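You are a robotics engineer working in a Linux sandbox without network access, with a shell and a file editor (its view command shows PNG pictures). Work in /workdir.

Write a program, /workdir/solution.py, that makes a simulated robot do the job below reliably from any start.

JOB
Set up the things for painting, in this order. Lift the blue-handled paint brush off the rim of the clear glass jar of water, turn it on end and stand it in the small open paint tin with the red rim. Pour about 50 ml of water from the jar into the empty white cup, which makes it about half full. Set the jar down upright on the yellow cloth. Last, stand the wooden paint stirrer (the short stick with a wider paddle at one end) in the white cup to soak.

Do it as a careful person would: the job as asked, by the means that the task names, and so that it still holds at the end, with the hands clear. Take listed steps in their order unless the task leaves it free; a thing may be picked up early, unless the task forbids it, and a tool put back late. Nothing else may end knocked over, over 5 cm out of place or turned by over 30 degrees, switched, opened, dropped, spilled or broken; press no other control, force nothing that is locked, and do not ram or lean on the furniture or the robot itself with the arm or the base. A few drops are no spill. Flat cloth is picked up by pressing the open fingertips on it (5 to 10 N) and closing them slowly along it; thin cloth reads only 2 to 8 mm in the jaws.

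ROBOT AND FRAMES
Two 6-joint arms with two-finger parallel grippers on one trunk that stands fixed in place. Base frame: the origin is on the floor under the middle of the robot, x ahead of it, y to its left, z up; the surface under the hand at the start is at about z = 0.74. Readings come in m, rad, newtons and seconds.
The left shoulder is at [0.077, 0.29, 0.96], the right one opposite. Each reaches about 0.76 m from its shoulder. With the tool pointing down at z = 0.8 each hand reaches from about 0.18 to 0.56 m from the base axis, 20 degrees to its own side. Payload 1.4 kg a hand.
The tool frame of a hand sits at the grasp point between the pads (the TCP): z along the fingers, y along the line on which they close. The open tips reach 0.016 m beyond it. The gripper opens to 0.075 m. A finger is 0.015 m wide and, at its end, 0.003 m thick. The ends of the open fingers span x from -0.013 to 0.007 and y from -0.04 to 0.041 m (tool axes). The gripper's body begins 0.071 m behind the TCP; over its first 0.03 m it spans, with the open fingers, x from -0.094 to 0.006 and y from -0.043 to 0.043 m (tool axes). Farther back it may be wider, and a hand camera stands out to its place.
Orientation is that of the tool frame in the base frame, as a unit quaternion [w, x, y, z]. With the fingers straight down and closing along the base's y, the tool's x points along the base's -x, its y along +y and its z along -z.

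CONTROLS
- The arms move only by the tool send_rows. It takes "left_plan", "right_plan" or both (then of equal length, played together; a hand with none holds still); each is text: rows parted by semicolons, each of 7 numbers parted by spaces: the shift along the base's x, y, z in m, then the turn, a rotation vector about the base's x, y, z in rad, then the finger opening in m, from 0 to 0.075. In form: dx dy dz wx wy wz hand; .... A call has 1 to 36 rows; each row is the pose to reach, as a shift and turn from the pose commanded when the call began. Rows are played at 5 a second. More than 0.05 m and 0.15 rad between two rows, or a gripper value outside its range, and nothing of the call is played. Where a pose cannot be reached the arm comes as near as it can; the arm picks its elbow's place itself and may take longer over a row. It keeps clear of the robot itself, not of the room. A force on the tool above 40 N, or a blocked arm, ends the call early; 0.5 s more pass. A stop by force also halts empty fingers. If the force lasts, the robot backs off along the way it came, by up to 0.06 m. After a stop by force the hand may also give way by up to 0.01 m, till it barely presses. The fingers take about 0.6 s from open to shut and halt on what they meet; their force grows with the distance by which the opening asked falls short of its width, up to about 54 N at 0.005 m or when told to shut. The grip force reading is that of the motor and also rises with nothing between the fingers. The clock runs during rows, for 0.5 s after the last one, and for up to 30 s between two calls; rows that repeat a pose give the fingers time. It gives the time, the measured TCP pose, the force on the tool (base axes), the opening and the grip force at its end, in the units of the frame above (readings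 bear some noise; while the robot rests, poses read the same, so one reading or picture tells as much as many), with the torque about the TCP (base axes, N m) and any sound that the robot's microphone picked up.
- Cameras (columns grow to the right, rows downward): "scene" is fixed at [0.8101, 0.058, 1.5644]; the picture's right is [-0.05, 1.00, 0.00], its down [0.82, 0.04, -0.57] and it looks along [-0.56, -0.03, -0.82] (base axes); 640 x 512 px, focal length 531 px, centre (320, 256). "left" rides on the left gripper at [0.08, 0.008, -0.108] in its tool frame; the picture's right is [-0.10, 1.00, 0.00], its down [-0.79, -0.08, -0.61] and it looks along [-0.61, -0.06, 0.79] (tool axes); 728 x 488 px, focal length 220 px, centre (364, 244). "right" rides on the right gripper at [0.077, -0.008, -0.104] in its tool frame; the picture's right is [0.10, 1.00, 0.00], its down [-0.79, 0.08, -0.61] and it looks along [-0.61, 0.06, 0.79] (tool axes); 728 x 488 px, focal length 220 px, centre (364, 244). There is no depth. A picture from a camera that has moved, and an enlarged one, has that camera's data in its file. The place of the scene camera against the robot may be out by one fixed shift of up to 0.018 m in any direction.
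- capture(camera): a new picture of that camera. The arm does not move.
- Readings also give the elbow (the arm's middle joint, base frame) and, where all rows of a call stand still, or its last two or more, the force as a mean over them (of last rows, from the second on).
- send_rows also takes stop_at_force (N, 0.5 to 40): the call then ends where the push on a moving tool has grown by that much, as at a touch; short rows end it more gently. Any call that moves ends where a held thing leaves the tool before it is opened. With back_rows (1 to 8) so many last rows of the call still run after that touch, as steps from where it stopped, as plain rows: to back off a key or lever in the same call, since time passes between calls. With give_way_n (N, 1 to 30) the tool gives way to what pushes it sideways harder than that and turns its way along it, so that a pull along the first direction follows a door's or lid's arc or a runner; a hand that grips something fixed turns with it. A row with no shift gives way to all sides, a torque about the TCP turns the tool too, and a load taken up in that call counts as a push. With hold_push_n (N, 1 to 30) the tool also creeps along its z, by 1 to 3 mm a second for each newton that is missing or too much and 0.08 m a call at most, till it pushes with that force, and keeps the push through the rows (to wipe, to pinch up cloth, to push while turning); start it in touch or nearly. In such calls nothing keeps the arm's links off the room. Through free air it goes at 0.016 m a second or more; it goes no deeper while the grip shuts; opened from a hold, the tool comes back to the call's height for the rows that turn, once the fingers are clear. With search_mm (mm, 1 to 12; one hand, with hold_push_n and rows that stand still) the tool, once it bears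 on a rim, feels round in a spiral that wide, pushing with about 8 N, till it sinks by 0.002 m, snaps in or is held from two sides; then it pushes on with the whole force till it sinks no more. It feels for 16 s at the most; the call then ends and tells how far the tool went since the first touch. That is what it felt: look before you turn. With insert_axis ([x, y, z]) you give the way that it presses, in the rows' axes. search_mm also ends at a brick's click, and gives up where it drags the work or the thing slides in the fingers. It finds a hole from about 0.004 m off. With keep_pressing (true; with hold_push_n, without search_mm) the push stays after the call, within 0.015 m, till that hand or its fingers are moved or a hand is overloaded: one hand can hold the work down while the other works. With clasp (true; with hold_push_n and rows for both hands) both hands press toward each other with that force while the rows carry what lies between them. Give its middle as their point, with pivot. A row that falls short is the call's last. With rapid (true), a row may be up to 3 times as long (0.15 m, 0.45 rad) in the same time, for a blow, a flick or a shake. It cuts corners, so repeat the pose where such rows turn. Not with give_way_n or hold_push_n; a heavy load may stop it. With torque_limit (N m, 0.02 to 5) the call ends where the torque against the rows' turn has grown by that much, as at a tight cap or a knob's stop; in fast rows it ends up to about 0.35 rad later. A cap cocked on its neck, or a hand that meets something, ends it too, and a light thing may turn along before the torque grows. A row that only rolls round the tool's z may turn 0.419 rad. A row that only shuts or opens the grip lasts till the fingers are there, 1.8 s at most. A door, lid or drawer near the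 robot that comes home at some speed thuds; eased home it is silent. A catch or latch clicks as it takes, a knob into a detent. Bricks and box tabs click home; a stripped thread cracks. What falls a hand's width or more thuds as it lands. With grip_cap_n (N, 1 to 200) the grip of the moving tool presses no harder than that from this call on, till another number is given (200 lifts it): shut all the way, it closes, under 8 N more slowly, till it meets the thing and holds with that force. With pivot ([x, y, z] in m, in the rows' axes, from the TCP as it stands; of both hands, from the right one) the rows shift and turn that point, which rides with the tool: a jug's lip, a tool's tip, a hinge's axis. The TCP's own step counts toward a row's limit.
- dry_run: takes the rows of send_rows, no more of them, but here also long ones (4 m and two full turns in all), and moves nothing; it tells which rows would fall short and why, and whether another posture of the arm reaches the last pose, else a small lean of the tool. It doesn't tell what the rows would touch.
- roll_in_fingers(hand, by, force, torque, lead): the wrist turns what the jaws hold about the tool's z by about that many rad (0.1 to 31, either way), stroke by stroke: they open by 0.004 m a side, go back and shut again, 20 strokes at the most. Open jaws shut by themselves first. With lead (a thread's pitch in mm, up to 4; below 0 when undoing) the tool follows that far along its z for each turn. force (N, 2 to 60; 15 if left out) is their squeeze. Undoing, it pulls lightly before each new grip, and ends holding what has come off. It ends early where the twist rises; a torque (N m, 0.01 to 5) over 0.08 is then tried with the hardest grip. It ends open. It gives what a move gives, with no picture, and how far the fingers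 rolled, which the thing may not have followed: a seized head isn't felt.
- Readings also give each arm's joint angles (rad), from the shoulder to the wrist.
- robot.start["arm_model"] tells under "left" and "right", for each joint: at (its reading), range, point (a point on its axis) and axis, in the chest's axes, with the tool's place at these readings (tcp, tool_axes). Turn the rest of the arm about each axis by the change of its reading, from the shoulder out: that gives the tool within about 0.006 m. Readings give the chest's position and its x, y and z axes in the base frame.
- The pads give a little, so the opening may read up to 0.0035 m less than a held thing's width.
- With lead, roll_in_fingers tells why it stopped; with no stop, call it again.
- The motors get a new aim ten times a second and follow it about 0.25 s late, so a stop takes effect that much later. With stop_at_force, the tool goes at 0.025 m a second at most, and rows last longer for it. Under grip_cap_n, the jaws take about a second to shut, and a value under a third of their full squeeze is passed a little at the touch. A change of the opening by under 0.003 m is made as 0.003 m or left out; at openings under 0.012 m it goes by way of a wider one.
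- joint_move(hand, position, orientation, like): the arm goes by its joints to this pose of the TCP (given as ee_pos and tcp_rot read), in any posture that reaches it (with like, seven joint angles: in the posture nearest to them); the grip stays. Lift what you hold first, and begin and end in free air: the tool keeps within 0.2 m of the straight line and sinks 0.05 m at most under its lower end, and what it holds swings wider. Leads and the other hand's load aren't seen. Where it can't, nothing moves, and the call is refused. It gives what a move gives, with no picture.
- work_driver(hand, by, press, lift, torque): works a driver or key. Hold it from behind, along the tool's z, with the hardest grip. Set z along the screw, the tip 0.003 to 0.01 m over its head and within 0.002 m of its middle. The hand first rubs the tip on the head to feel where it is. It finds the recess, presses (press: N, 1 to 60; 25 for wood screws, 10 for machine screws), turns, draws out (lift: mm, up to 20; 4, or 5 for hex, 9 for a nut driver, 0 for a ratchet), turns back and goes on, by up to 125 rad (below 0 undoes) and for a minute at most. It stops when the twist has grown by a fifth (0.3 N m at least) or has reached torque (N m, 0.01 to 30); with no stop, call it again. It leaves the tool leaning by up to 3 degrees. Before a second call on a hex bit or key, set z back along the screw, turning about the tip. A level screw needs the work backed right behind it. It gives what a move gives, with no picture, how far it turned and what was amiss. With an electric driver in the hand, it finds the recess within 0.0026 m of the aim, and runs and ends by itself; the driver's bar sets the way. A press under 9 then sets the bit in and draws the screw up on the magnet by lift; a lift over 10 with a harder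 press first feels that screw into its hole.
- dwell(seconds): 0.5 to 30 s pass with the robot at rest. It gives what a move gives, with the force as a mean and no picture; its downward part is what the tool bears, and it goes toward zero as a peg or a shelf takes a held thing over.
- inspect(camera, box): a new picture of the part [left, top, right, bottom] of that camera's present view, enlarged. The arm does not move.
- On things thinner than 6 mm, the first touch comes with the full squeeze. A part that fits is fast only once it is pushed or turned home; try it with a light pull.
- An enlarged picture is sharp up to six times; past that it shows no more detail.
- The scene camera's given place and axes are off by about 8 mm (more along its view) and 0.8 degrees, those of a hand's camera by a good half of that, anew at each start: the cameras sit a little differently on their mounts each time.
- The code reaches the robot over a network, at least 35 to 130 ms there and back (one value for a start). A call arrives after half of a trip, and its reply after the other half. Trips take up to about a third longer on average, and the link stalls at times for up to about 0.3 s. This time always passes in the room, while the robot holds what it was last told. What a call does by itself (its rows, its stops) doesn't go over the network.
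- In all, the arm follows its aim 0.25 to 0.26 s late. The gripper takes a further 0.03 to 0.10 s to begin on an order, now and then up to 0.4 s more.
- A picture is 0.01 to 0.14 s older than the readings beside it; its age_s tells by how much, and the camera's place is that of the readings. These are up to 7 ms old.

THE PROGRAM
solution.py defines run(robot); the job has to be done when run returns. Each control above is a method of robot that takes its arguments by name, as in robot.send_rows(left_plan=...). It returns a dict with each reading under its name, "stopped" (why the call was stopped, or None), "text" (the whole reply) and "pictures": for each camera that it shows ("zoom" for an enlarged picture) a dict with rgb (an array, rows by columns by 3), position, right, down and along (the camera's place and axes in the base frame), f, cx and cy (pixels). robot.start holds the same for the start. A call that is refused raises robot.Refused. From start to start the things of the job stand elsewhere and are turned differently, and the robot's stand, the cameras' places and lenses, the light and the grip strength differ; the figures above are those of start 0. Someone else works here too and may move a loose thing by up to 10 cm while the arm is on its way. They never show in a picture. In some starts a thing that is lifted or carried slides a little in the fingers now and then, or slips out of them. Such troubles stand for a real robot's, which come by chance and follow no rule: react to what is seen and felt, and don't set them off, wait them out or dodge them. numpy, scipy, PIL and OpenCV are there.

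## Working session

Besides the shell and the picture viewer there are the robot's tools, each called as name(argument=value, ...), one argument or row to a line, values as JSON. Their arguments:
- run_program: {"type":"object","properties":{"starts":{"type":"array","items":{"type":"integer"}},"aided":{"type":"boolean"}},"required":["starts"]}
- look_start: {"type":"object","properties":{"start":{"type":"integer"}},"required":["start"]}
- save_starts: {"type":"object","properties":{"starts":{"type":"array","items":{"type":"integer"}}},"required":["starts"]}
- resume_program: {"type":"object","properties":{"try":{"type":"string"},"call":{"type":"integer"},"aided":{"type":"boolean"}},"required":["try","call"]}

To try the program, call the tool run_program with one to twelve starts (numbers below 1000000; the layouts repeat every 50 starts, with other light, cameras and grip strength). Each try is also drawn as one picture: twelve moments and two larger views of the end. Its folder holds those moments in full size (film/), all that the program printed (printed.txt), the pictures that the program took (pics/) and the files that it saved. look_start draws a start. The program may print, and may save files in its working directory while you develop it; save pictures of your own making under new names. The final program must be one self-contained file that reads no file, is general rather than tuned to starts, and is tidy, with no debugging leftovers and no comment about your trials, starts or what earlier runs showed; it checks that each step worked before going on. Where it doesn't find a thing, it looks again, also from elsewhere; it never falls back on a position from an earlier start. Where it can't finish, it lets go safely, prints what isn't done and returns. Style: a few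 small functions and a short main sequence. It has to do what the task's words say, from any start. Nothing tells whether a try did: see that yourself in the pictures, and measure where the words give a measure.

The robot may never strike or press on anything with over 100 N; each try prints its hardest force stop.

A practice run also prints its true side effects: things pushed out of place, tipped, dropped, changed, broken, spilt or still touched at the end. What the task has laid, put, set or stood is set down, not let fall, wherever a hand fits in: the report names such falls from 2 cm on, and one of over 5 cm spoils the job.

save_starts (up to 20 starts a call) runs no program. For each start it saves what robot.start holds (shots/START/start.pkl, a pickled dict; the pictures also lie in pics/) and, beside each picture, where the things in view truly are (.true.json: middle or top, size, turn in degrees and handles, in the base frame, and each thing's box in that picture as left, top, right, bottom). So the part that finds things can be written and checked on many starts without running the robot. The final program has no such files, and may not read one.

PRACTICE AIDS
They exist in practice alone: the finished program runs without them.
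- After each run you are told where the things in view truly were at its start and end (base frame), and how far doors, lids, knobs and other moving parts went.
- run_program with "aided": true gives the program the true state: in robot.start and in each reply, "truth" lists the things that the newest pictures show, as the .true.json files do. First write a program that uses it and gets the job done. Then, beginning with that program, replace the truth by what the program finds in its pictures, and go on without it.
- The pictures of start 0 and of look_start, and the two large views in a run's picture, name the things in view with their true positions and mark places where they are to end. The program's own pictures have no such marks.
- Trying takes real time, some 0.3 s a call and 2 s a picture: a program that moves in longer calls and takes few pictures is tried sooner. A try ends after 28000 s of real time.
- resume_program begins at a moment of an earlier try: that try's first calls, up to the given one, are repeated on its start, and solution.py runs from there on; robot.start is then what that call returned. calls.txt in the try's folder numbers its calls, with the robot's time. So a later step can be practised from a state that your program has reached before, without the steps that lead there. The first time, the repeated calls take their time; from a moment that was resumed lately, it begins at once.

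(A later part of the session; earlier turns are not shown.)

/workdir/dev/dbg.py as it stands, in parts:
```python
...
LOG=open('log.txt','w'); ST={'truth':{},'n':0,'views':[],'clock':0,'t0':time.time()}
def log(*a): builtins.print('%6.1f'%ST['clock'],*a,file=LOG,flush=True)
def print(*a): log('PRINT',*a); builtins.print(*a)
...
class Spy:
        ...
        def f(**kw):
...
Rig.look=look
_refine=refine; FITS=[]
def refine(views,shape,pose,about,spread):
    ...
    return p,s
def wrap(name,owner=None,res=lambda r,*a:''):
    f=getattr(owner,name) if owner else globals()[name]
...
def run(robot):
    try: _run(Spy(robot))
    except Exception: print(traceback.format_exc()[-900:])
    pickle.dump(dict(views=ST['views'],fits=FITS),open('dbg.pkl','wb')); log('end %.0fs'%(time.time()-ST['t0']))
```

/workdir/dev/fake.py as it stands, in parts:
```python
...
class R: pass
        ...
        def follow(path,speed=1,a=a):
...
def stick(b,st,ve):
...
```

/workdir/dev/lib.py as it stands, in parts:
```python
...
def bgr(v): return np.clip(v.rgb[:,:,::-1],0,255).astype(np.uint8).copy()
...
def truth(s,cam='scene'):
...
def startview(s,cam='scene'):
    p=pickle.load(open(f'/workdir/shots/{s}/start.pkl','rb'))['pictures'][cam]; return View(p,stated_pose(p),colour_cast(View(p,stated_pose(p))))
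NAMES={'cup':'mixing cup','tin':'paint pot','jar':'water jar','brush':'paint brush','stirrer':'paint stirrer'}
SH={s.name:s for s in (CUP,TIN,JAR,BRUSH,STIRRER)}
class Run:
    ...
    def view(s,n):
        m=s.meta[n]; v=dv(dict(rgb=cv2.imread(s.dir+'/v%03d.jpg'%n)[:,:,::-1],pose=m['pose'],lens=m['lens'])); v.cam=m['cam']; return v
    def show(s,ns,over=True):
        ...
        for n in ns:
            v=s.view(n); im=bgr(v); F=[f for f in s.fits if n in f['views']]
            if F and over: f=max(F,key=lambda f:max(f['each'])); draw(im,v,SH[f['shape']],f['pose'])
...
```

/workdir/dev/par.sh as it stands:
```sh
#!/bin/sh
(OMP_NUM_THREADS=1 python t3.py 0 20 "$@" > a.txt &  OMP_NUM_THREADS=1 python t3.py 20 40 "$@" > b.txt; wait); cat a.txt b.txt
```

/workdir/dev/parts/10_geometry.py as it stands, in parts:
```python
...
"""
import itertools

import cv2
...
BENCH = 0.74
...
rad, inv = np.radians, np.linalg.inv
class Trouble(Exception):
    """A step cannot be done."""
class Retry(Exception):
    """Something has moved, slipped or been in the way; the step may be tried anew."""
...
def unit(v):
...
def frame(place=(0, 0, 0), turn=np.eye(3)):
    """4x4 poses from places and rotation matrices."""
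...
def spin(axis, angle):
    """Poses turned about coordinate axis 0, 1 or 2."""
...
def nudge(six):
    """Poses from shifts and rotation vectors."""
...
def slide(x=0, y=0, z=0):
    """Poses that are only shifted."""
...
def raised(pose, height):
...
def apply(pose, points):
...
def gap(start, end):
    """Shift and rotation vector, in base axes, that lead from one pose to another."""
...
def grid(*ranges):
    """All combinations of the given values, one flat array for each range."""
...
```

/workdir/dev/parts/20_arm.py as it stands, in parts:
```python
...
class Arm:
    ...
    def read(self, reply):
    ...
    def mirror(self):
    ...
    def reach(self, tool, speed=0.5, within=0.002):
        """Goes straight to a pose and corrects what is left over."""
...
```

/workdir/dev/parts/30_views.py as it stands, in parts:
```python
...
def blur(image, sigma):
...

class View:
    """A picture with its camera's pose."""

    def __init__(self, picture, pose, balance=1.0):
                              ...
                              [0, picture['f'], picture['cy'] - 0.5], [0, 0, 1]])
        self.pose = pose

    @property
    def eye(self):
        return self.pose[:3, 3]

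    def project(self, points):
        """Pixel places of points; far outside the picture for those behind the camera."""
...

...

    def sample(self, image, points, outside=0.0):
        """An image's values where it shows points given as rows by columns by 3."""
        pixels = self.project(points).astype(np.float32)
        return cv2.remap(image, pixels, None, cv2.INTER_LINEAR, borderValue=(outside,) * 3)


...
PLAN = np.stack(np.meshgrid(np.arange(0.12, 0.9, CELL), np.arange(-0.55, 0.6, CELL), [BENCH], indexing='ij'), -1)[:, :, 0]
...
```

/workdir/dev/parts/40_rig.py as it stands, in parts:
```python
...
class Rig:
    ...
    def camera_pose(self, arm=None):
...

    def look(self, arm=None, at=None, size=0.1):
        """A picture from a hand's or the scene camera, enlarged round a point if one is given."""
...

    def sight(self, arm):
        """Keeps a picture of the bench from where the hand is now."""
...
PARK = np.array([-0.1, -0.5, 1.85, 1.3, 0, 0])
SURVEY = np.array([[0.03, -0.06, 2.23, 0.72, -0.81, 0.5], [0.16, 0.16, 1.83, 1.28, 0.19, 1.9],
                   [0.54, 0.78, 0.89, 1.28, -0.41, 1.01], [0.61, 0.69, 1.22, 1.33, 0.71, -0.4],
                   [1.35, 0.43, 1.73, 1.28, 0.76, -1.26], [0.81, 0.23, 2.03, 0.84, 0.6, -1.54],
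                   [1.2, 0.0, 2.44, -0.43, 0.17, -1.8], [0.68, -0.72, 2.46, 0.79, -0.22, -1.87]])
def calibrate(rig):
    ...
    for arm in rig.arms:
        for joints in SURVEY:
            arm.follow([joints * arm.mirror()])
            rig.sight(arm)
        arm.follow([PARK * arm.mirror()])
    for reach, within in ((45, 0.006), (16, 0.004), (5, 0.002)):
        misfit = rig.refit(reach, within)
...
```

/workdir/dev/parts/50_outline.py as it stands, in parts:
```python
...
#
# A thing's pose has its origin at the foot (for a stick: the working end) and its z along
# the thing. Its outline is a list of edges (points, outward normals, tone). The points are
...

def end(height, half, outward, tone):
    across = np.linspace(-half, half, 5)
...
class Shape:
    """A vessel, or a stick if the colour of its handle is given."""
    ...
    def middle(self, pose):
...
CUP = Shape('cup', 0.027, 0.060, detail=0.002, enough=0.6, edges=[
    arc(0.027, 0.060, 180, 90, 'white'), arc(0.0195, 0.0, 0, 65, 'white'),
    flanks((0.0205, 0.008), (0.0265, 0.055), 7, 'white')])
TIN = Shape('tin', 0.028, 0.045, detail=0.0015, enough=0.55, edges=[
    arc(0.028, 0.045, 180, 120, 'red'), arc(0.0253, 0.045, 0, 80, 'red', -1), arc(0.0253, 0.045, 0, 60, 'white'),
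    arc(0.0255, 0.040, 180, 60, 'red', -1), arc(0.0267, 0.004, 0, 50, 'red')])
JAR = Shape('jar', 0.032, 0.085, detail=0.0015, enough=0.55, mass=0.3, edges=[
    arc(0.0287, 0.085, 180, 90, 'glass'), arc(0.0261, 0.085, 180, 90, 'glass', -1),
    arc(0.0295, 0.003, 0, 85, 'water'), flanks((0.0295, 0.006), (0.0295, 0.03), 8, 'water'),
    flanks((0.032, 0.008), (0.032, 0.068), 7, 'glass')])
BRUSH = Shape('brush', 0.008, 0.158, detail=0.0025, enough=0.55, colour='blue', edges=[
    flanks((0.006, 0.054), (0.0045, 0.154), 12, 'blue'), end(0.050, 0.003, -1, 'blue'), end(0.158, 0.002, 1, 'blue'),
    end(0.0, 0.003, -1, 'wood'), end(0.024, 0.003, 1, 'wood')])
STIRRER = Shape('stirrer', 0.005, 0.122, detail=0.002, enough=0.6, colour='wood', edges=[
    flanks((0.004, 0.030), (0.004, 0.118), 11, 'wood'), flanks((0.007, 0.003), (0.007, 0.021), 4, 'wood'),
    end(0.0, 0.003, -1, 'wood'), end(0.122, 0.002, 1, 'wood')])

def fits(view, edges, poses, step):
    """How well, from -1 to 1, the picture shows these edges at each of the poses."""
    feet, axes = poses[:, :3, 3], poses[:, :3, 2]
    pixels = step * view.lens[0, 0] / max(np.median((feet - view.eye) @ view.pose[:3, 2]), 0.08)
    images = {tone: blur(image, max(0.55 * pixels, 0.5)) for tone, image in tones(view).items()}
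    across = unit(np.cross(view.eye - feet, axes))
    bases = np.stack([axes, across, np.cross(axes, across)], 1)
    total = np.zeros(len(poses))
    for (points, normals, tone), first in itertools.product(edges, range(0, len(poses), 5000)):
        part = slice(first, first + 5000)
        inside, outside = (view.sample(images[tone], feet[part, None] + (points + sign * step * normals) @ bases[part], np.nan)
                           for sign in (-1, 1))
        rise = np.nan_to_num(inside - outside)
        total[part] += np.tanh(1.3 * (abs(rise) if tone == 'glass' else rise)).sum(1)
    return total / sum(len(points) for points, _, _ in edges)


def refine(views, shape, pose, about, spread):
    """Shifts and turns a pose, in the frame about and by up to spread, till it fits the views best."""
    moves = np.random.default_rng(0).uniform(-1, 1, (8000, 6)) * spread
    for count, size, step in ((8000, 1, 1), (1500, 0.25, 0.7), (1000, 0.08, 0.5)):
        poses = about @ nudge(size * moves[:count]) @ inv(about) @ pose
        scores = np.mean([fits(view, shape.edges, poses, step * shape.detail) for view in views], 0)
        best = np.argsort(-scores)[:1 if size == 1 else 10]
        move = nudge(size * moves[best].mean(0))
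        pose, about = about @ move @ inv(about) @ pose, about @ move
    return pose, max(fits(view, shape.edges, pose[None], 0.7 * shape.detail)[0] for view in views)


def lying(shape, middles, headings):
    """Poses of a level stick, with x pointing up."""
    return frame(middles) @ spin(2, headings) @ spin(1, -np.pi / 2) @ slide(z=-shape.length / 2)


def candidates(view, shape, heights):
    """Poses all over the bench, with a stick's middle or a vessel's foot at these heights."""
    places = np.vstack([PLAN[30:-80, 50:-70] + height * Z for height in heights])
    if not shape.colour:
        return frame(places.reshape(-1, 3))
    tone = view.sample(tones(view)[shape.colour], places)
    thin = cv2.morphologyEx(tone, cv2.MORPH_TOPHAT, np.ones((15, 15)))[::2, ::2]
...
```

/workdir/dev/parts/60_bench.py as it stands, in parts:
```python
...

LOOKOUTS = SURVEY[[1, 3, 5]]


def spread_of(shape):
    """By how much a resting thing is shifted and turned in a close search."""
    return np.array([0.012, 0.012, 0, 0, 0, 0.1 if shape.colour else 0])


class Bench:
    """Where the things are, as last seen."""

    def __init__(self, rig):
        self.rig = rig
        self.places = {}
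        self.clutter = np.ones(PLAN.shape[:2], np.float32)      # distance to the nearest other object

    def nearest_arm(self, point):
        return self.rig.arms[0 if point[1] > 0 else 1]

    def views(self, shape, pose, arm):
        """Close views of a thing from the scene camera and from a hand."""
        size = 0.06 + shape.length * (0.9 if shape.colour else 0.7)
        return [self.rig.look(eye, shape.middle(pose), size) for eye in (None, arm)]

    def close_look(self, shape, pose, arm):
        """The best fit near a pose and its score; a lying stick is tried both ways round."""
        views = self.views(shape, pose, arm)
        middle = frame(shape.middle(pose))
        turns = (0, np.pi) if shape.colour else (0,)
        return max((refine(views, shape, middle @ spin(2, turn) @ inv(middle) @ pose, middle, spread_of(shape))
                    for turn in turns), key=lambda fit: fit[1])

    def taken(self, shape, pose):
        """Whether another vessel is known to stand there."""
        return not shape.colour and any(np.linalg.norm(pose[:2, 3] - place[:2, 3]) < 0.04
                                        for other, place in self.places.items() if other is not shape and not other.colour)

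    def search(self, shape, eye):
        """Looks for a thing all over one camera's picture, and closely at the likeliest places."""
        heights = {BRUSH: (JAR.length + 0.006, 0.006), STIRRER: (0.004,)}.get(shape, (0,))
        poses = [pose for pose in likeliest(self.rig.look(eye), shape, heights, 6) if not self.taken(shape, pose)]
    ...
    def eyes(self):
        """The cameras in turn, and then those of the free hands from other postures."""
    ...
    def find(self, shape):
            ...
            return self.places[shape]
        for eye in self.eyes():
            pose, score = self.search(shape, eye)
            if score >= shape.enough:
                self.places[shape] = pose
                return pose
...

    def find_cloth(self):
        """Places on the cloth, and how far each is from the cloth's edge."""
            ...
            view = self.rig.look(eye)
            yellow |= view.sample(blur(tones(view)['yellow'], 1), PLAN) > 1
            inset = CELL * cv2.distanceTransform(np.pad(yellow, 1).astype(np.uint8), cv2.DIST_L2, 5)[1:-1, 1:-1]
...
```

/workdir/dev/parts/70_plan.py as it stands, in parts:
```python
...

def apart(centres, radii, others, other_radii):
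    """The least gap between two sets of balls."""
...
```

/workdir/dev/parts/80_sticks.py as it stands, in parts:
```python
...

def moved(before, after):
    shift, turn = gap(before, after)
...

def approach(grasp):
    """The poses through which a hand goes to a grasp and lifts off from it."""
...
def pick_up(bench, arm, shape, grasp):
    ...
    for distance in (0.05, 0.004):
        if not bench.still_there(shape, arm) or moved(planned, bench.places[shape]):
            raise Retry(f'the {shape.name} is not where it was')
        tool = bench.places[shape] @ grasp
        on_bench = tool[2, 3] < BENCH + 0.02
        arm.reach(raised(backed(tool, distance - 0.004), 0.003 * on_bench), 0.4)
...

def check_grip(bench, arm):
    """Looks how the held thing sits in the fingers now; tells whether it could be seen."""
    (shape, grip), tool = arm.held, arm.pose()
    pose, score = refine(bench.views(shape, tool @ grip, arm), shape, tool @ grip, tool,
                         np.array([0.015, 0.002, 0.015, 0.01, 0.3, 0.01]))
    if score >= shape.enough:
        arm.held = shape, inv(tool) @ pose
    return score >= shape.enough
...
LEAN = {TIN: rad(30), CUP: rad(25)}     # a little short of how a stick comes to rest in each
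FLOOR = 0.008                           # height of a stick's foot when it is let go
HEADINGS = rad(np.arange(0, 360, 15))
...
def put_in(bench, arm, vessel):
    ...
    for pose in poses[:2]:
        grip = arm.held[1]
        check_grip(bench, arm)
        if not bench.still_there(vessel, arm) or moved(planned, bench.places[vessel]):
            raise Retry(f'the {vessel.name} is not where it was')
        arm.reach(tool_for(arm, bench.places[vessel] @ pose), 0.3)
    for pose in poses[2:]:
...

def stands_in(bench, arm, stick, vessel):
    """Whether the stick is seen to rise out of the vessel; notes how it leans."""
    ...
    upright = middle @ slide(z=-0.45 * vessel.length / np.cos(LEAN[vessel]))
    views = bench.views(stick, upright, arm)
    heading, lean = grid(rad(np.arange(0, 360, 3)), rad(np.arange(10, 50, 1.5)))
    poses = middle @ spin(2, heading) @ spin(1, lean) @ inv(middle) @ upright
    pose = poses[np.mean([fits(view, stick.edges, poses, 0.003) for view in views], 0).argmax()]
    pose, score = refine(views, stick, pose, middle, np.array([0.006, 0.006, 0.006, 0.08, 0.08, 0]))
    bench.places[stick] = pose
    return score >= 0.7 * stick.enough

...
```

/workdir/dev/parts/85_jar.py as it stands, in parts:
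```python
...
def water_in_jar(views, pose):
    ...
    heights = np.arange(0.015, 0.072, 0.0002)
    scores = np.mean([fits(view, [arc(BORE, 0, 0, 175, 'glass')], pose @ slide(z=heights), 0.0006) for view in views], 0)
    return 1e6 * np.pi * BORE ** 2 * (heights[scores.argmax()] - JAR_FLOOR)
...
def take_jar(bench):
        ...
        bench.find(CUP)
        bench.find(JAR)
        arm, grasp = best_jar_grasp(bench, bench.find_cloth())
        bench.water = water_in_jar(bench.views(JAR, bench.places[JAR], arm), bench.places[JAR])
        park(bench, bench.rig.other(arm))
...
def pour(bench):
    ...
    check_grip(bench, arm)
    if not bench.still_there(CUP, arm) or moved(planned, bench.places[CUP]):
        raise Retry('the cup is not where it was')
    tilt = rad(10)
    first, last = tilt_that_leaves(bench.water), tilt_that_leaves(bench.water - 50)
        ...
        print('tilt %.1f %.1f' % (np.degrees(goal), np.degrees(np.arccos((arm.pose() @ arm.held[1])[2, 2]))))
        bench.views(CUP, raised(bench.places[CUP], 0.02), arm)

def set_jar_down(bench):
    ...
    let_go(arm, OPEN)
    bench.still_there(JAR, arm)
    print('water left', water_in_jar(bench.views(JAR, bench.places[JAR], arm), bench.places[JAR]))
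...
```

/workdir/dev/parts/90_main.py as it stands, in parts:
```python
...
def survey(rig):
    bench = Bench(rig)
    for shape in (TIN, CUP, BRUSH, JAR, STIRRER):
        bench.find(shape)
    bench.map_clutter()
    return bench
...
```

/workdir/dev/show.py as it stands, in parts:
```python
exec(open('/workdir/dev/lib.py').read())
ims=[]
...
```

View /workdir/dev/m0.png

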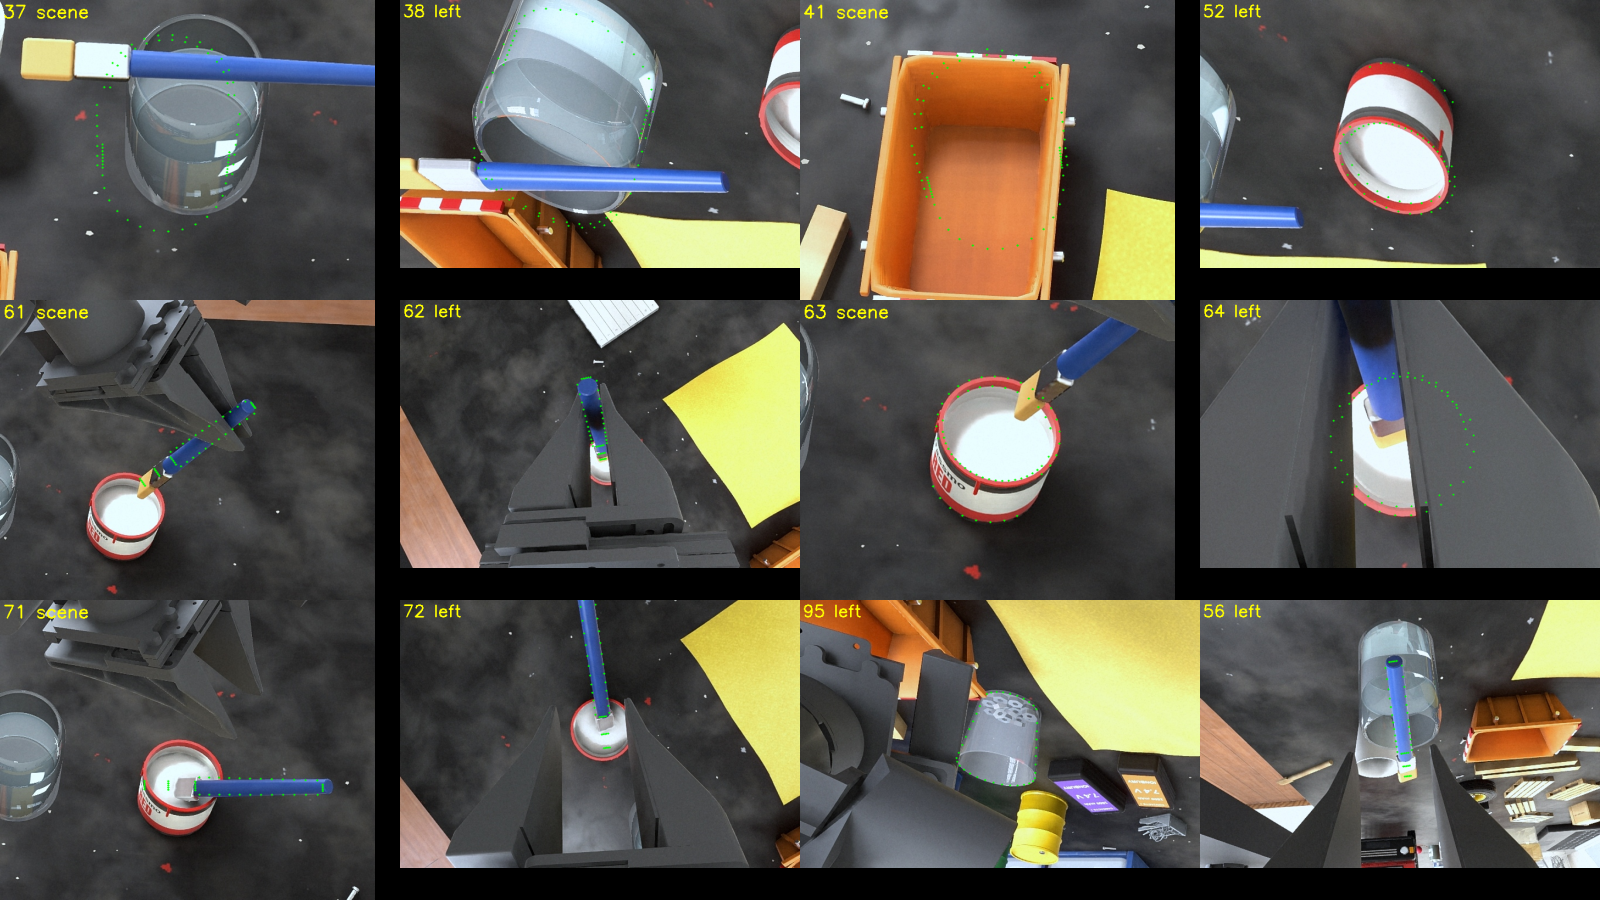

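```bash
cd /workdir/dev; python - <<'E'
p='parts/10_geometry.py'; s=open(p).read()
s=s.replace("import itertools\n","import functools\nimport itertools\n"); open(p,'w').write(s)

p='parts/30_views.py'; s=open(p).read()
s=s.replace('''        self.pose = pose

''','''        self.pose = pose
        self.open = np.ones(self.rgb.shape[:2], np.float32)     # 0 where something is known to be in the way

''',1)
s=s.replace('''    def project(self, points):''','''    @functools.cached_property
    def tones(self):
        """Images in which a step of 1 is a clear edge of one colour, and one of the edges' directions."""
        r, g, b = np.moveaxis(self.rgb, 2, 0)
        total = r + g + b + 60
        light = np.log(total / 3)
        red, blue, tan, yellow = (np.maximum(image, 0) / total for image in (
            (r - np.maximum(g, b) - abs(g - b)) / 0.12, (b - np.maximum(r, g)) / 0.09,
            np.minimum(r - b, 2.2 * (g - b) - 0.6 * (r - b)) / 0.06, (np.minimum(r, g) - b - abs(r - g)) / 0.1))
        plain = 1 - np.clip(red + blue + tan - 0.5, 0, 1)
        above = light - np.percentile(light[::4, ::4], 30)
        dx, dy = (cv2.Sobel(blur(light, 0.7), -1, *order) for order in ((1, 0), (0, 1)))
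        steep = dx ** 2 + dy ** 2
        return {'red': red, 'blue': blue, 'yellow': yellow, 'white': above / 0.55 * plain, 'water': above / 0.2 * plain,
                'wood': np.clip(above / 0.5 - 0.3, 0, 1.3) * cv2.dilate(np.minimum(tan, 1.3), np.ones((5, 5))),
                'line': np.dstack([dy ** 2 - dx ** 2, -2 * dx * dy]) / (steep + 6 * np.median(steep) + 1e-4)[..., None]}

    def depth(self, points):
        return (points - self.eye) @ self.pose[:3, 2]

    def hide(self, centres, radii):
        """Marks the outline of a body, given as balls, as being in the way."""
        angle = rad(np.arange(0, 360, 45))
        ring = np.c_[np.cos(angle), np.sin(angle)] @ self.pose[:3, :2].T
        points = (centres[:, None] + np.reshape(radii, (-1, 1, 1)) * ring).reshape(-1, 3)
        pixels = self.project(points[self.depth(points) > 0.015])
        if len(pixels):
            cv2.fillConvexPoly(self.open, cv2.convexHull(np.clip(pixels, -2e4, 2e4).astype(np.int32)), 0)

    def project(self, points):''')
s=s.replace('''    def sample(self, image, points, outside=0.0):
        """An image's values where it shows points given as rows by columns by 3."""
        pixels = self.project(points).astype(np.float32)
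        return cv2.remap(image, pixels, None, cv2.INTER_LINEAR, borderValue=(outside,) * 3)
''','''    def sample(self, image, points):
        """An image's values where it shows points given as rows by columns by 3."""
        return pick(image, self.project(points))
''')
s=s.replace('''class View:''','''def pick(image, pixels):
    return cv2.remap(image, pixels.astype(np.float32), None, cv2.INTER_LINEAR)


class View:''')
open(p,'w').write(s)

p='parts/50_outline.py'; s=open(p).read()
a=s.index("# A thing's pose"); b=s.index("def end(")
s=s[:a]+'''# A thing's pose has its origin at the foot (for a stick: the working end) and its z along the
# thing. Its outline is a list of edges: points, directions and tone. The points are given along
# the thing's axis, across the line of sight, and toward the camera. The directions lead out of
# the tone; for a 'line', which may be light or dark, they run along it.

def arc(radius, height, middle, half, tone, outward=1):
    """Part of a circle about the axis; angles are degrees from the side that faces the camera."""
    angle = rad(np.linspace(middle - half, middle + half, half // 6))
    out = np.c_[0 * angle, np.sin(angle), np.cos(angle)]
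    normals = outward * (out - np.cos(angle)[:, None] * X) * [0.7, 1, 0.7]
    return radius * out + height * X, np.cross(X, out) if tone == 'line' else normals, tone


def flanks(foot, head, count, tone):
    """Both sides between two (radius, height) pairs."""
    radius, height = np.linspace(foot, head, count).T
    sign = np.repeat([1, -1], count)
    points = np.c_[np.tile(height, 2), np.tile(radius, 2) * sign, 0 * sign]
    return points, np.outer(sign, X if tone == 'line' else Y), tone


'''+s[b:]
a=s.index("JAR = Shape"); b=s.index("BRUSH = Shape")
s=s[:a]+'''JAR = Shape('jar', 0.032, 0.085, detail=0.0018, enough=0.45, mass=0.3, edges=[
    arc(0.0274, 0.085, 0, 175, 'line'), arc(0.0305, 0.003, 0, 80, 'line'), flanks((0.0315, 0.008), (0.0318, 0.068), 9, 'line'),
    arc(0.0295, 0.003, 0, 60, 'water'), flanks((0.0295, 0.006), (0.0295, 0.03), 4, 'water')])
'''+s[b:]
a=s.index("def fits("); b=s.index("def lying(")
s=s[:a]+'''def fits(view, edges, poses, step):
    """For each pose, how well the picture shows the edges (-1 to 1), and what part of them it could show."""
    feet, axes = poses[:, :3, 3], poses[:, :3, 2]
    pixels = step * view.lens[0, 0] / max(np.median(view.depth(feet)), 0.08)
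    images = {tone: blur(view.tones[tone], max(0.55 * pixels, 0.5)) for _, _, tone in edges}
    across = unit(np.cross(view.eye - feet, axes))
    bases = np.stack([axes, across, np.cross(axes, across)], 1)
    total = np.zeros((2, len(poses)))
    for (points, directions, tone), first in itertools.product(edges, range(0, len(poses), 5000)):
        part = slice(first, first + 5000)
        inside, outside = (view.project(feet[part, None] + (points + sign * step * directions) @ bases[part]) for sign in (-1, 1))
        if tone == 'line':
            dx, dy = np.moveaxis(unit(outside - inside), 2, 0)
            rise = 2.5 * (pick(images[tone], (inside + outside) / 2) * np.dstack([dx ** 2 - dy ** 2, 2 * dx * dy])).sum(2)
        else:
            rise = 1.3 * (pick(images[tone], inside) - pick(images[tone], outside))
        seen = pick(view.open, inside) * pick(view.open, outside)
        total[:, part] += (np.tanh(rise) * seen).sum(1), seen.sum(1)
    return total / sum(len(points) for points, _, _ in edges)


def best_of(views, edges, poses, step):
    """The order of the poses, from the one that fits all views best."""
    return np.argsort(-sum(fits(view, edges, poses, step)[0] for view in views))


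def scatter(count, spread):
    return np.random.default_rng(0).uniform(-1, 1, (count, 6)) * spread


def refine(views, shape, pose, about, spread):
    """Shifts and turns a pose, in the frame about and by up to spread, till it fits the views best."""
    for count, size, step, keep in ((9000, 1, 1.2, 1), (2000, 0.3, 0.8, 5), (1000, 0.1, 0.6, 20)):
        moves = scatter(count, size * spread)
        best = best_of(views, shape.edges, about @ nudge(moves) @ inv(about) @ pose, step * shape.detail)
        move = nudge(moves[best[:keep]].mean(0))
        pose, about = about @ move @ inv(about) @ pose, about @ move
    return pose


def certainty(views, shape, pose):
    """How well the views, each allowed to be a little out, show the thing; and how much of it they could."""
    poses = nudge(scatter(400, [0.003] * 3 + [0] * 3)) @ pose
    results = [fits(view, shape.edges, poses, 0.7 * shape.detail) for view in views]
    total, seen = sum(result[:, result[0].argmax()] for result in results)
    return total / max(seen, 0.6), seen


'''+s[b:]
a=s.index("def candidates(")
s=s[:a]+'''def candidates(views, shape, heights, area):
    """Poses in an area of the plan, with a stick's middle or a vessel's foot at these heights."""
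    if not shape.colour:
        return frame(PLAN[area & (np.indices(area.shape).sum(0) % 2 == 0)])
    middles = []
    for height in heights:
        places = PLAN + height * Z
        thin = sum(cv2.morphologyEx(view.sample(np.minimum(view.tones[shape.colour], 1.5) * view.open, places),
                                    cv2.MORPH_TOPHAT, np.ones((15, 15))) for view in views) * area
        middles += list(places[::2, ::2][thin[::2, ::2] >= max(0.4, np.sort(thin[::2, ::2], None)[-1500])])
    which, heading = grid(np.arange(len(middles)), rad(np.arange(0, 360, 3)))
    return lying(shape, np.reshape(middles, (-1, 3))[which], heading)


def likeliest(views, shape, poses, count):
    """Those of the poses, well apart, at which the views look most like the thing."""
    poses = poses[best_of(views, shape.edges, poses, 1.2 * shape.detail)] if len(poses) else poses
    for _ in range(count):
        if len(poses):
            yield poses[0]
            poses = poses[np.linalg.norm(shape.middle(poses) - shape.middle(poses[0]), axis=1) > 0.035]


'''
open(p,'w').write(s)
E
cat > t3.py <<'E'
exec(open('/workdir/dev/lib.py').read())
AREA=(abs(PLAN[...,1])<0.48)&(abs(PLAN[...,0]-0.46)<0.3)
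for s in range(int(sys.argv[1]),int(sys.argv[2])):
    v=startview(s); T=truth(s); out=[]
    def L(sh,hs,n): return list(likeliest([v],sh,candidates([v],sh,hs,AREA),n))
    off=TIN.middle(L(TIN,[0],1)[0])-T['paint pot']['centre']
    for sh,hs in ((CUP,[0]),(JAR,[0]),(BRUSH,[0.091]),(STIRRER,[0.004])):
        if len(sys.argv)>3 and sh.name not in sys.argv[3:]: continue
        F=L(sh,hs,4)
        c=np.array(T[NAMES[sh.name]]['centre'])+off; sc=[fits(v,sh.edges,f[None],1.2*sh.detail)[0,0] for f in F]
        ok=[np.linalg.norm((sh.middle(f)-c)[:2])<0.022 for f in F]
        k=ok.index(True) if any(ok) else -1
        out.append(f"{'#%d '%k if k else ''}{sc[k]*100 if k>=0 else 0:.0f}/{max([a for a,o in zip(sc,ok) if not o]+[0])*100:.0f}")
    print(f'{s}:',' '.join(out),end=' | ' if s%4<3 else '\n',flush=True)
E
time ./par.sh
```

```text
0: 82/62 65/50 89/72 72/68 | 1: 90/56 60/53 84/73 91/69 | 2: 82/60 76/51 90/72 #1 72/71 | 3: 97/61 77/49 89/74 93/65
4: 95/74 47/37 82/69 90/77 | 5: 94/62 71/51 82/74 93/63 | 6: 79/55 69/49 92/73 88/66 | 7: 86/72 42/40 84/68 88/75
8: 80/69 63/48 85/72 81/77 | 9: 92/54 69/45 93/72 91/61 | 10: 91/59 66/51 91/74 86/61 | 11: 88/56 66/45 89/73 82/63
12: 86/50 78/56 94/73 88/63 | 13: 71/55 68/50 86/74 81/63 | 14: 95/54 75/53 82/73 92/65 | 15: 95/45 71/40 92/73 92/54
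16: 75/69 62/48 82/67 #-1 0/79 | 17: 93/84 69/49 81/61 90/76 | 18: 73/71 67/48 93/72 87/63 | 19: 89/58 74/48 88/73 92/59
20: 93/55 58/47 89/74 92/60 | 21: 82/79 69/52 94/73 89/62 | 22: 91/79 55/42 89/68 89/77 | 23: 73/58 67/45 81/72 91/78
24: 97/52 75/51 87/73 90/71 | 25: 82/82 75/42 80/64 90/71 | 26: 95/61 78/49 87/75 82/63 | 27: 78/56 68/49 85/70 86/72
28: 80/59 63/46 82/66 85/74 | 29: 66/63 55/48 87/71 87/69 | 30: 93/51 70/46 80/74 91/68 | 31: #1 72/74 51/44 72/61 89/77
32: 91/74 56/42 83/69 84/77 | 33: 94/57 68/55 87/74 94/64 | 34: 95/75 63/40 82/69 88/80 | 35: 84/54 72/57 87/71 81/73
36: 95/59 67/55 94/74 85/60 | 37: 93/55 56/56 85/74 88/65 | 38: 83/71 55/39 84/72 86/65 | 39: 89/58 64/51 84/79 95/60
real	1m42.655s
user	3m20.572s
sys	0m2.173s
```

```bash
cd /workdir/dev; python - <<'E'
p='parts/60_bench.py'; s=open(p).read()
a=s.index("LOOKOUTS ="); b=s.index("    def find_cloth(")
s=s[:a]+'''LOOKOUTS = SURVEY[[1, 3, 5]]
IN_REACH = (abs(PLAN[..., 0] - 0.46) < 0.32) & (abs(PLAN[..., 1]) < 0.48)


class Bench:
    """Where the things are, as last seen."""

    def __init__(self, rig):
        self.rig = rig
        self.places = {}
        self.clutter = np.ones(PLAN.shape[:2], np.float32)      # distance to the nearest other object

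    def all_places(self):
        held = [(arm.held[0], arm.pose() @ arm.held[1]) for arm in self.rig.arms if arm.held]
        return list(self.places.items()) + held

    def views(self, shape, point=None, size=None):
        """Pictures round a point from all cameras that face it, with what may hide the shape marked."""
        views = []
        for eye in [None] + self.rig.arms:
            if point is None or self.rig.faces(eye, point):
                view = self.rig.look(eye, point, size or 0.07 + 0.85 * shape.length)
                far = 9 if point is None else np.linalg.norm(point - view.eye)
                for centres, radii in [body for arm in self.rig.arms for body in bodies(arm, arm is not eye)]:
                    if np.linalg.norm(centres - view.eye, axis=1).min() < far:
                        view.hide(centres, radii + 0.001)
                for other, pose in self.all_places():
                    if other is not shape and np.linalg.norm(other.middle(pose) - view.eye) < far - 0.01:
                        view.hide(apply(pose, other.skin), 0.001)
                view.open *= np.clip(0.25 / far, 0.5, 1) if eye else 1
                views.append(view)
        return views

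    def close_look(self, shape, pose):
        """The best fit of a resting thing near a pose, with its certainty and how much of it was in view."""
        views, middle = self.views(shape, shape.middle(pose)), frame(shape.middle(pose))
        if shape.colour:
            about = middle @ frame(turn=pose[:3, :3])
            poses = [refine(views, shape, middle @ spin(2, turn) @ inv(middle) @ pose, about, np.array([0, 0.012, 0.05, 0.1, 0, 0]))
                     for turn in (0, np.pi)]
        else:
            poses = [refine(views, shape, pose, middle, np.array([0.03, 0.03, 0, 0, 0, 0]))]
        return max(((pose, *certainty(views, shape, pose)) for pose in poses), key=lambda fit: fit[1])

    def search(self, shape, around):
        """Looks for a thing round a point, or everywhere, and then closely at the likeliest places."""
        area = IN_REACH if around is None else np.linalg.norm((PLAN - around)[..., :2], axis=-1) < 0.14
        for other, place in self.places.items():
            if other is not shape and not other.colour and not shape.colour:
                area = area & (other.distance(place, PLAN) > 0.015)
        views = self.views(shape, around, 0.36)
        heights = (JAR.length + 0.006, 0.006) if shape is BRUSH else (0.004,)
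        poses = likeliest(views, shape, candidates(views, shape, heights, area), 3)
        return max((self.close_look(shape, pose) for pose in poses), key=lambda fit: fit[1], default=(None, 0, 0))

    def outlooks(self):
        """Stops at the hands' present postures, and then at others that they take if they are free."""
        yield
        for joints in [PARK, *LOOKOUTS]:
            for arm in self.rig.arms:
                if not arm.held:
                    travel(self, arm, arm.links(joints * arm.mirror())[-1])
                    yield
                    park(self, arm)

    def find(self, shape):
        """Finds a thing that stands or lies on the bench, wherever it has got to."""
        last = self.places.get(shape)
        looks = [lambda: self.search(shape, None)]
        if last is not None:
            looks[:0] = [lambda: self.close_look(shape, last), lambda: self.search(shape, shape.middle(last))]
        for _ in self.outlooks():
            for look in looks:
                pose, score, _ = look()
                if score >= shape.enough:
                    self.places[shape] = pose
                    return pose
        raise Trouble(f'the {shape.name} is not to be seen')

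    def confirm(self, shape):
        """The place of a thing, looked at once more just before the hand gets there."""
        last = self.places[shape]
        pose, score, seen = self.close_look(shape, last)
        if score >= shape.enough:
            self.places[shape] = pose
        shift, turn = np.linalg.norm(gap(last, self.places[shape]), axis=1)
        if shift > 0.015 or turn > rad(12) or (score < shape.enough and seen > 0.4):
            raise Retry(f'the {shape.name} is not where it was')
        return self.places[shape]

'''+s[b:]
s=s.replace('''        for eye in self.eyes():
            view = self.rig.look(eye)
            yellow |= view.sample(blur(tones(view)['yellow'], 1), PLAN) > 1
''','''        for _ in self.outlooks():
            for view in self.views(None):
                steep = np.linalg.norm(PLAN - view.eye, axis=-1) < 2.5 * (view.eye[2] - BENCH)
                yellow |= (view.sample(blur(view.tones['yellow'], 1), PLAN) > 1) & steep
''').replace("tones(view)['yellow']","view.tones['yellow']").replace("size or 0.07 + 0.85 * shape.length)","size or 0.07 + 0.85 * shape.length)")
s=s.replace("view = self.rig.look(eye, point, size or 0.07 + 0.85 * shape.length)","view = self.rig.look(eye, point, size)")
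s=s.replace("def views(self, shape, point=None, size=None):","def views(self, shape=None, point=None, size=None):").replace("self.views(None)","self.views()")
s=s.replace("views, middle = self.views(shape, shape.middle(pose)), frame(shape.middle(pose))","views, middle = self.close_views(shape, pose), frame(shape.middle(pose))")
s=s.replace('''    def close_look(self''','''    def close_views(self, shape, pose):
        return self.views(shape, shape.middle(pose), 0.07 + 0.85 * shape.length)

    def close_look(self''')
open(p,'w').write(s)

p='parts/40_rig.py'; s=open(p).read()
s=s.replace('''    def look(self, arm=None''','''    def faces(self, arm, point):
        """Whether a point lies in the field of a hand's camera; the scene camera always counts."""
        x, y, z = apply(inv(self.camera_pose(arm)), [point])[0]
        return not arm or (abs(x) < 1.6 * z and abs(y) < 1.1 * z)

    def look(self, arm=None''')
s=s.replace('''        for joints in SURVEY:
            arm.follow([joints * arm.mirror()])
            rig.sight(arm)
        arm.follow([PARK * arm.mirror()])
''','''        for joints in [*SURVEY, PARK]:
            arm.follow([joints * arm.mirror()])
            rig.sight(arm)
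''')
open(p,'w').write(s)

p='parts/70_plan.py'; s=open(p).read()
s=s.replace('''def apart(''','''def bodies(arm, with_camera):
    """The arm as it stands, as groups of balls whose outlines cover it."""
    links, hand = arm.links(arm.joints), hand_balls(arm.width)
    groups = [(links[-1], balls) for balls in np.split(hand, [10, 20, 29, 31])[:4 + with_camera]]
    groups += [(links[3], WRIST), (links[2], FOREARM), (links[1], UPPER_ARM)]
    return [placed(group) for group in groups]


def apart(''')
open(p,'w').write(s)

p='parts/80_sticks.py'; s=open(p).read()
a=s.index("def moved("); b=s.index("def approach(")
s=s[:a]+s[b:]
s=s.replace('''        if not bench.still_there(shape, arm) or moved(planned, bench.places[shape]):
            raise Retry(f'the {shape.name} is not where it was')
        tool = bench.places[shape] @ grasp
''','''        tool = bench.confirm(shape) @ grasp
''')
a=s.index("    pose, score = refine(bench.views(shape, tool @ grip"); b=s.index("    if score >= shape.enough:\n        arm.held")
s=s[:a]+'''    views = bench.close_views(shape, tool @ grip)
    pose = refine(views, shape, tool @ grip, tool, np.array([0.015, 0.002, 0.015, 0.01, 0.3, 0.01]))
    score = certainty(views, shape, pose)[0]
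'''+s[b:]
s=s.replace('''        grip = arm.held[1]
        check_grip(bench, arm)
        if not bench.still_there(vessel, arm) or moved(planned, bench.places[vessel]):
            raise Retry(f'the {vessel.name} is not where it was')
        arm.reach(tool_for(arm, bench.places[vessel] @ pose), 0.3)''','''        check_grip(bench, arm)
        arm.reach(tool_for(arm, bench.confirm(vessel) @ pose), 0.3)''')
s=s.replace("views = bench.views(stick, upright, arm)","views = bench.close_views(stick, upright)")
s=s.replace('''    pose = poses[np.mean([fits(view, stick.edges, poses, 0.003) for view in views], 0).argmax()]
    pose, score = refine(views, stick, pose, middle, np.array([0.006, 0.006, 0.006, 0.08, 0.08, 0]))
    bench.places[stick] = pose
    return score >= 0.7 * stick.enough''','''    pose = poses[best_of(views, stick.edges, poses, 0.003)[0]]
    bench.places[stick] = refine(views, stick, pose, middle, np.array([0.006, 0.006, 0.006, 0.08, 0.08, 0]))
    return certainty(views, stick, bench.places[stick])[0] >= 0.7 * stick.enough''')
s=s.replace("def stands_in(bench, arm, stick","def stands_in(bench, stick").replace("stands_in(bench, arm, stick","stands_in(bench, stick").replace("FLOOR = 0.008  ","FLOOR = 0.010  ")
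open(p,'w').write(s)

p='parts/85_jar.py'; s=open(p).read()
s=s.replace("np.mean([fits(view, [arc(BORE, 0, 0, 175, 'glass')], pose @ slide(z=heights), 0.0006) for view in views], 0)","np.mean([fits(view, [arc(BORE, 0, 0, 175, 'line')], pose @ slide(z=heights), 0.0008)[0] for view in views], 0)")
s=s.replace("bench.views(JAR, bench.places[JAR], arm)","bench.close_views(JAR, bench.places[JAR])").replace("bench.views(CUP, raised(bench.places[CUP], 0.02), arm)","bench.close_views(CUP, raised(bench.places[CUP], 0.02))")
s=s.replace('''    if not bench.still_there(CUP, arm) or moved(planned, bench.places[CUP]):
        raise Retry('the cup is not where it was')
''','''    bench.confirm(CUP)
''').replace("bench.still_there(JAR, arm)","bench.find(JAR)")
open(p,'w').write(s)

p='parts/90_main.py'; s=open(p).read()
s=s.replace('''    for shape in (TIN, CUP, BRUSH, JAR, STIRRER):
        bench.find(shape)
''','''    for shape in (TIN, CUP, BRUSH):
        bench.find(shape)
    bench.places[JAR] = slide(*BRUSH.middle(bench.places[BRUSH])[:2], BENCH)
    for shape in (JAR, STIRRER):
        bench.find(shape)
''')
open(p,'w').write(s)

p='dbg.py'; s=open(p).read()
a=s.index("_refine=refine"); b=s.index("def wrap(")
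s=s[:a]+'''_cert=certainty; _refine=refine; FITS=[]
def refine(views,shape,pose,about,spread):
    p=_refine(views,shape,pose,about,spread); FITS.append(dict(views=[v.n for v in views],shape=shape.name,prior=pose,about=about,spread=spread,pose=p,each=[0],tools=[a.pose() for a in ST['rig'].arms])); return p
def certainty(views,shape,p):
    r=_cert(views,shape,p); t=ST['truth'].get(NAMES[shape.name]); f=[f for f in FITS if f['pose'] is p][-1]
    sh,tu=gap(f['prior'],p); each=[_cert([v],shape,p) for v in views]; f.update(truth=t,each=[r[0]],seen=r[1])
    log('fit',shape.name,'v%d'%views[0].n,'%.2f/%.1f'%r,'('+' '.join('%s%.0f/%.0f'%(v.cam[0],100*e[0]*max(e[1],.6)/max(e[1],.01),10*e[1]) for v,e in zip(views,each))+')','d',sh*1e3,'%.0f'%np.degrees(np.linalg.norm(tu)),'tilt %.0f'%np.degrees(np.arccos(np.clip(p[2,2],-1,1))),'err',(shape.middle(p)-t['centre'])*1e3 if t else '',t and t['tilt'])
    return r
_views=Bench.views
def views(self,*a):
    V=_views(self,*a)
    for v in V: cv2.imwrite('o%03d.png'%v.n,(v.open*255).astype(np.uint8))
    return V
Bench.views=views
'''+s[b:]
s=s.replace("traceback.format_exc()[-900:]","traceback.format_exc()[-330:]").replace("builtins.print('%6.1f'%ST['clock'],*a,file=LOG,flush=True)","builtins.print(' '.join(' '.join(['%.0f'%ST['clock']]+[str(x) for x in a]).replace('array','').replace('[ ','[').split()),file=LOG,flush=True)")
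open(p,'w').write(s)
p='lib.py'; s=open(p).read()
s=s.replace("v.cam=m['cam']; return v","v.cam=m['cam']; o=cv2.imread(s.dir+'/o%03d.png'%n,0); v.open=v.open if o is None else o.astype(np.float32)/255; return v").replace("v=s.view(n); im=bgr(v);","v=s.view(n); im=bgr(v); im=cv2.drawContours(im,cv2.findContours((v.open==0).astype(np.uint8),cv2.RETR_LIST,2)[0],-1,(255,0,255),1) if over else im;")
open(p,'w').write(s)
E
python - <<'E'
exec(open('/workdir/dev/lib.py').read())
for s in (0,5,16):
    r=Run(f'009_start{s}'); print([f['truth'] for f in r.fits if f['shape']=='brush'][-1])
r=Run('009_start0')
for ns,sh,p in (([37,38],JAR,slide(.414,.066,.74)),([41,42],JAR,slide(.527,-.041,.74)),([94,95],CUP,slide(.668,-.043,.74)),([23,24],CUP,slide(.38,-.05,.74))):
    V=[r.view(n) for n in ns]; q=refine(V,sh,p,p,np.array([.03,.03,0,0,0,0])); print(q[:3,3]*1e3,[certainty([v],sh,q) for v in V])
E
./mk.sh dbg.py
```

```text
{'name': 'paint brush', 'centre': [0.434, 0.215, 0.806], 'size': [0.158, 0.018, 0.012], 'yaw': -118.0, 'tilt': 49, 'foot_top_z': [0.742, 0.869]}
{'name': 'paint brush', 'centre': [0.365, 0.302, 0.807], 'size': [0.158, 0.018, 0.012], 'yaw': -110.0, 'tilt': 44, 'foot_top_z': [0.748, 0.866]}
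{'name': 'paint brush', 'centre': [0.395, 0.229, 0.807], 'size': [0.158, 0.018, 0.012], 'yaw': -128.0, 'tilt': 43, 'foot_top_z': [0.749, 0.865]}
[414.15  63.03 740.  ] [(np.float64(0.5130508311461977), np.float64(1.0)), (np.float64(0.6660852634448426), np.float64(0.8717948717948718))]
[541.76 -39.85 740.  ] [(np.float64(0.25960276567660656), np.float64(1.0)), (np.float64(0.10083368685463893), np.float64(1.0))]
[668.62 -42.81 740.  ] [(np.float64(0.33828033545078373), np.float64(1.0)), (np.float64(0.8001033342801608), np.float64(1.0))]
[379.8  -51.08 740.  ] [(np.float64(0.9103150979066507), np.float64(1.0)), (np.float64(0.9911829630533854), np.float64(1.0))][ WARN:0@0.405] global loadsave.cpp:275 findDecoder imread_('/workdir/runs/009_start0/o037.png'): can't open/read file: check file path/integrity
[ WARN:0@0.416] global loadsave.cpp:275 findDecoder imread_('/workdir/runs/009_start0/o038.png'): can't open/read file: check file path/integrity
[ WARN:0@1.070] global loadsave.cpp:275 findDecoder imread_('/workdir/runs/009_start0/o041.png'): can't open/read file: check file path/integrity
[ WARN:0@1.077] global loadsave.cpp:275 findDecoder imread_('/workdir/runs/009_start0/o042.png'): can't open/read file: check file path/integrity
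[ WARN:0@1.680] global loadsave.cpp:275 findDecoder imread_('/workdir/runs/009_start0/o094.png'): can't open/read file: check file path/integrity
[ WARN:0@1.688] global loadsave.cpp:275 findDecoder imread_('/workdir/runs/009_start0/o095.png'): can't open/read file: check file path/integrity
[ WARN:0@1.974] global loadsave.cpp:275 findDecoder imread_('/workdir/runs/009_start0/o023.png'): can't open/read file: check file path/integrity
[ WARN:0@1.983] global loadsave.cpp:275 findDecoder imread_('/workdir/runs/009_start0/o024.png'): can't open/read file: check file path/integrity
```

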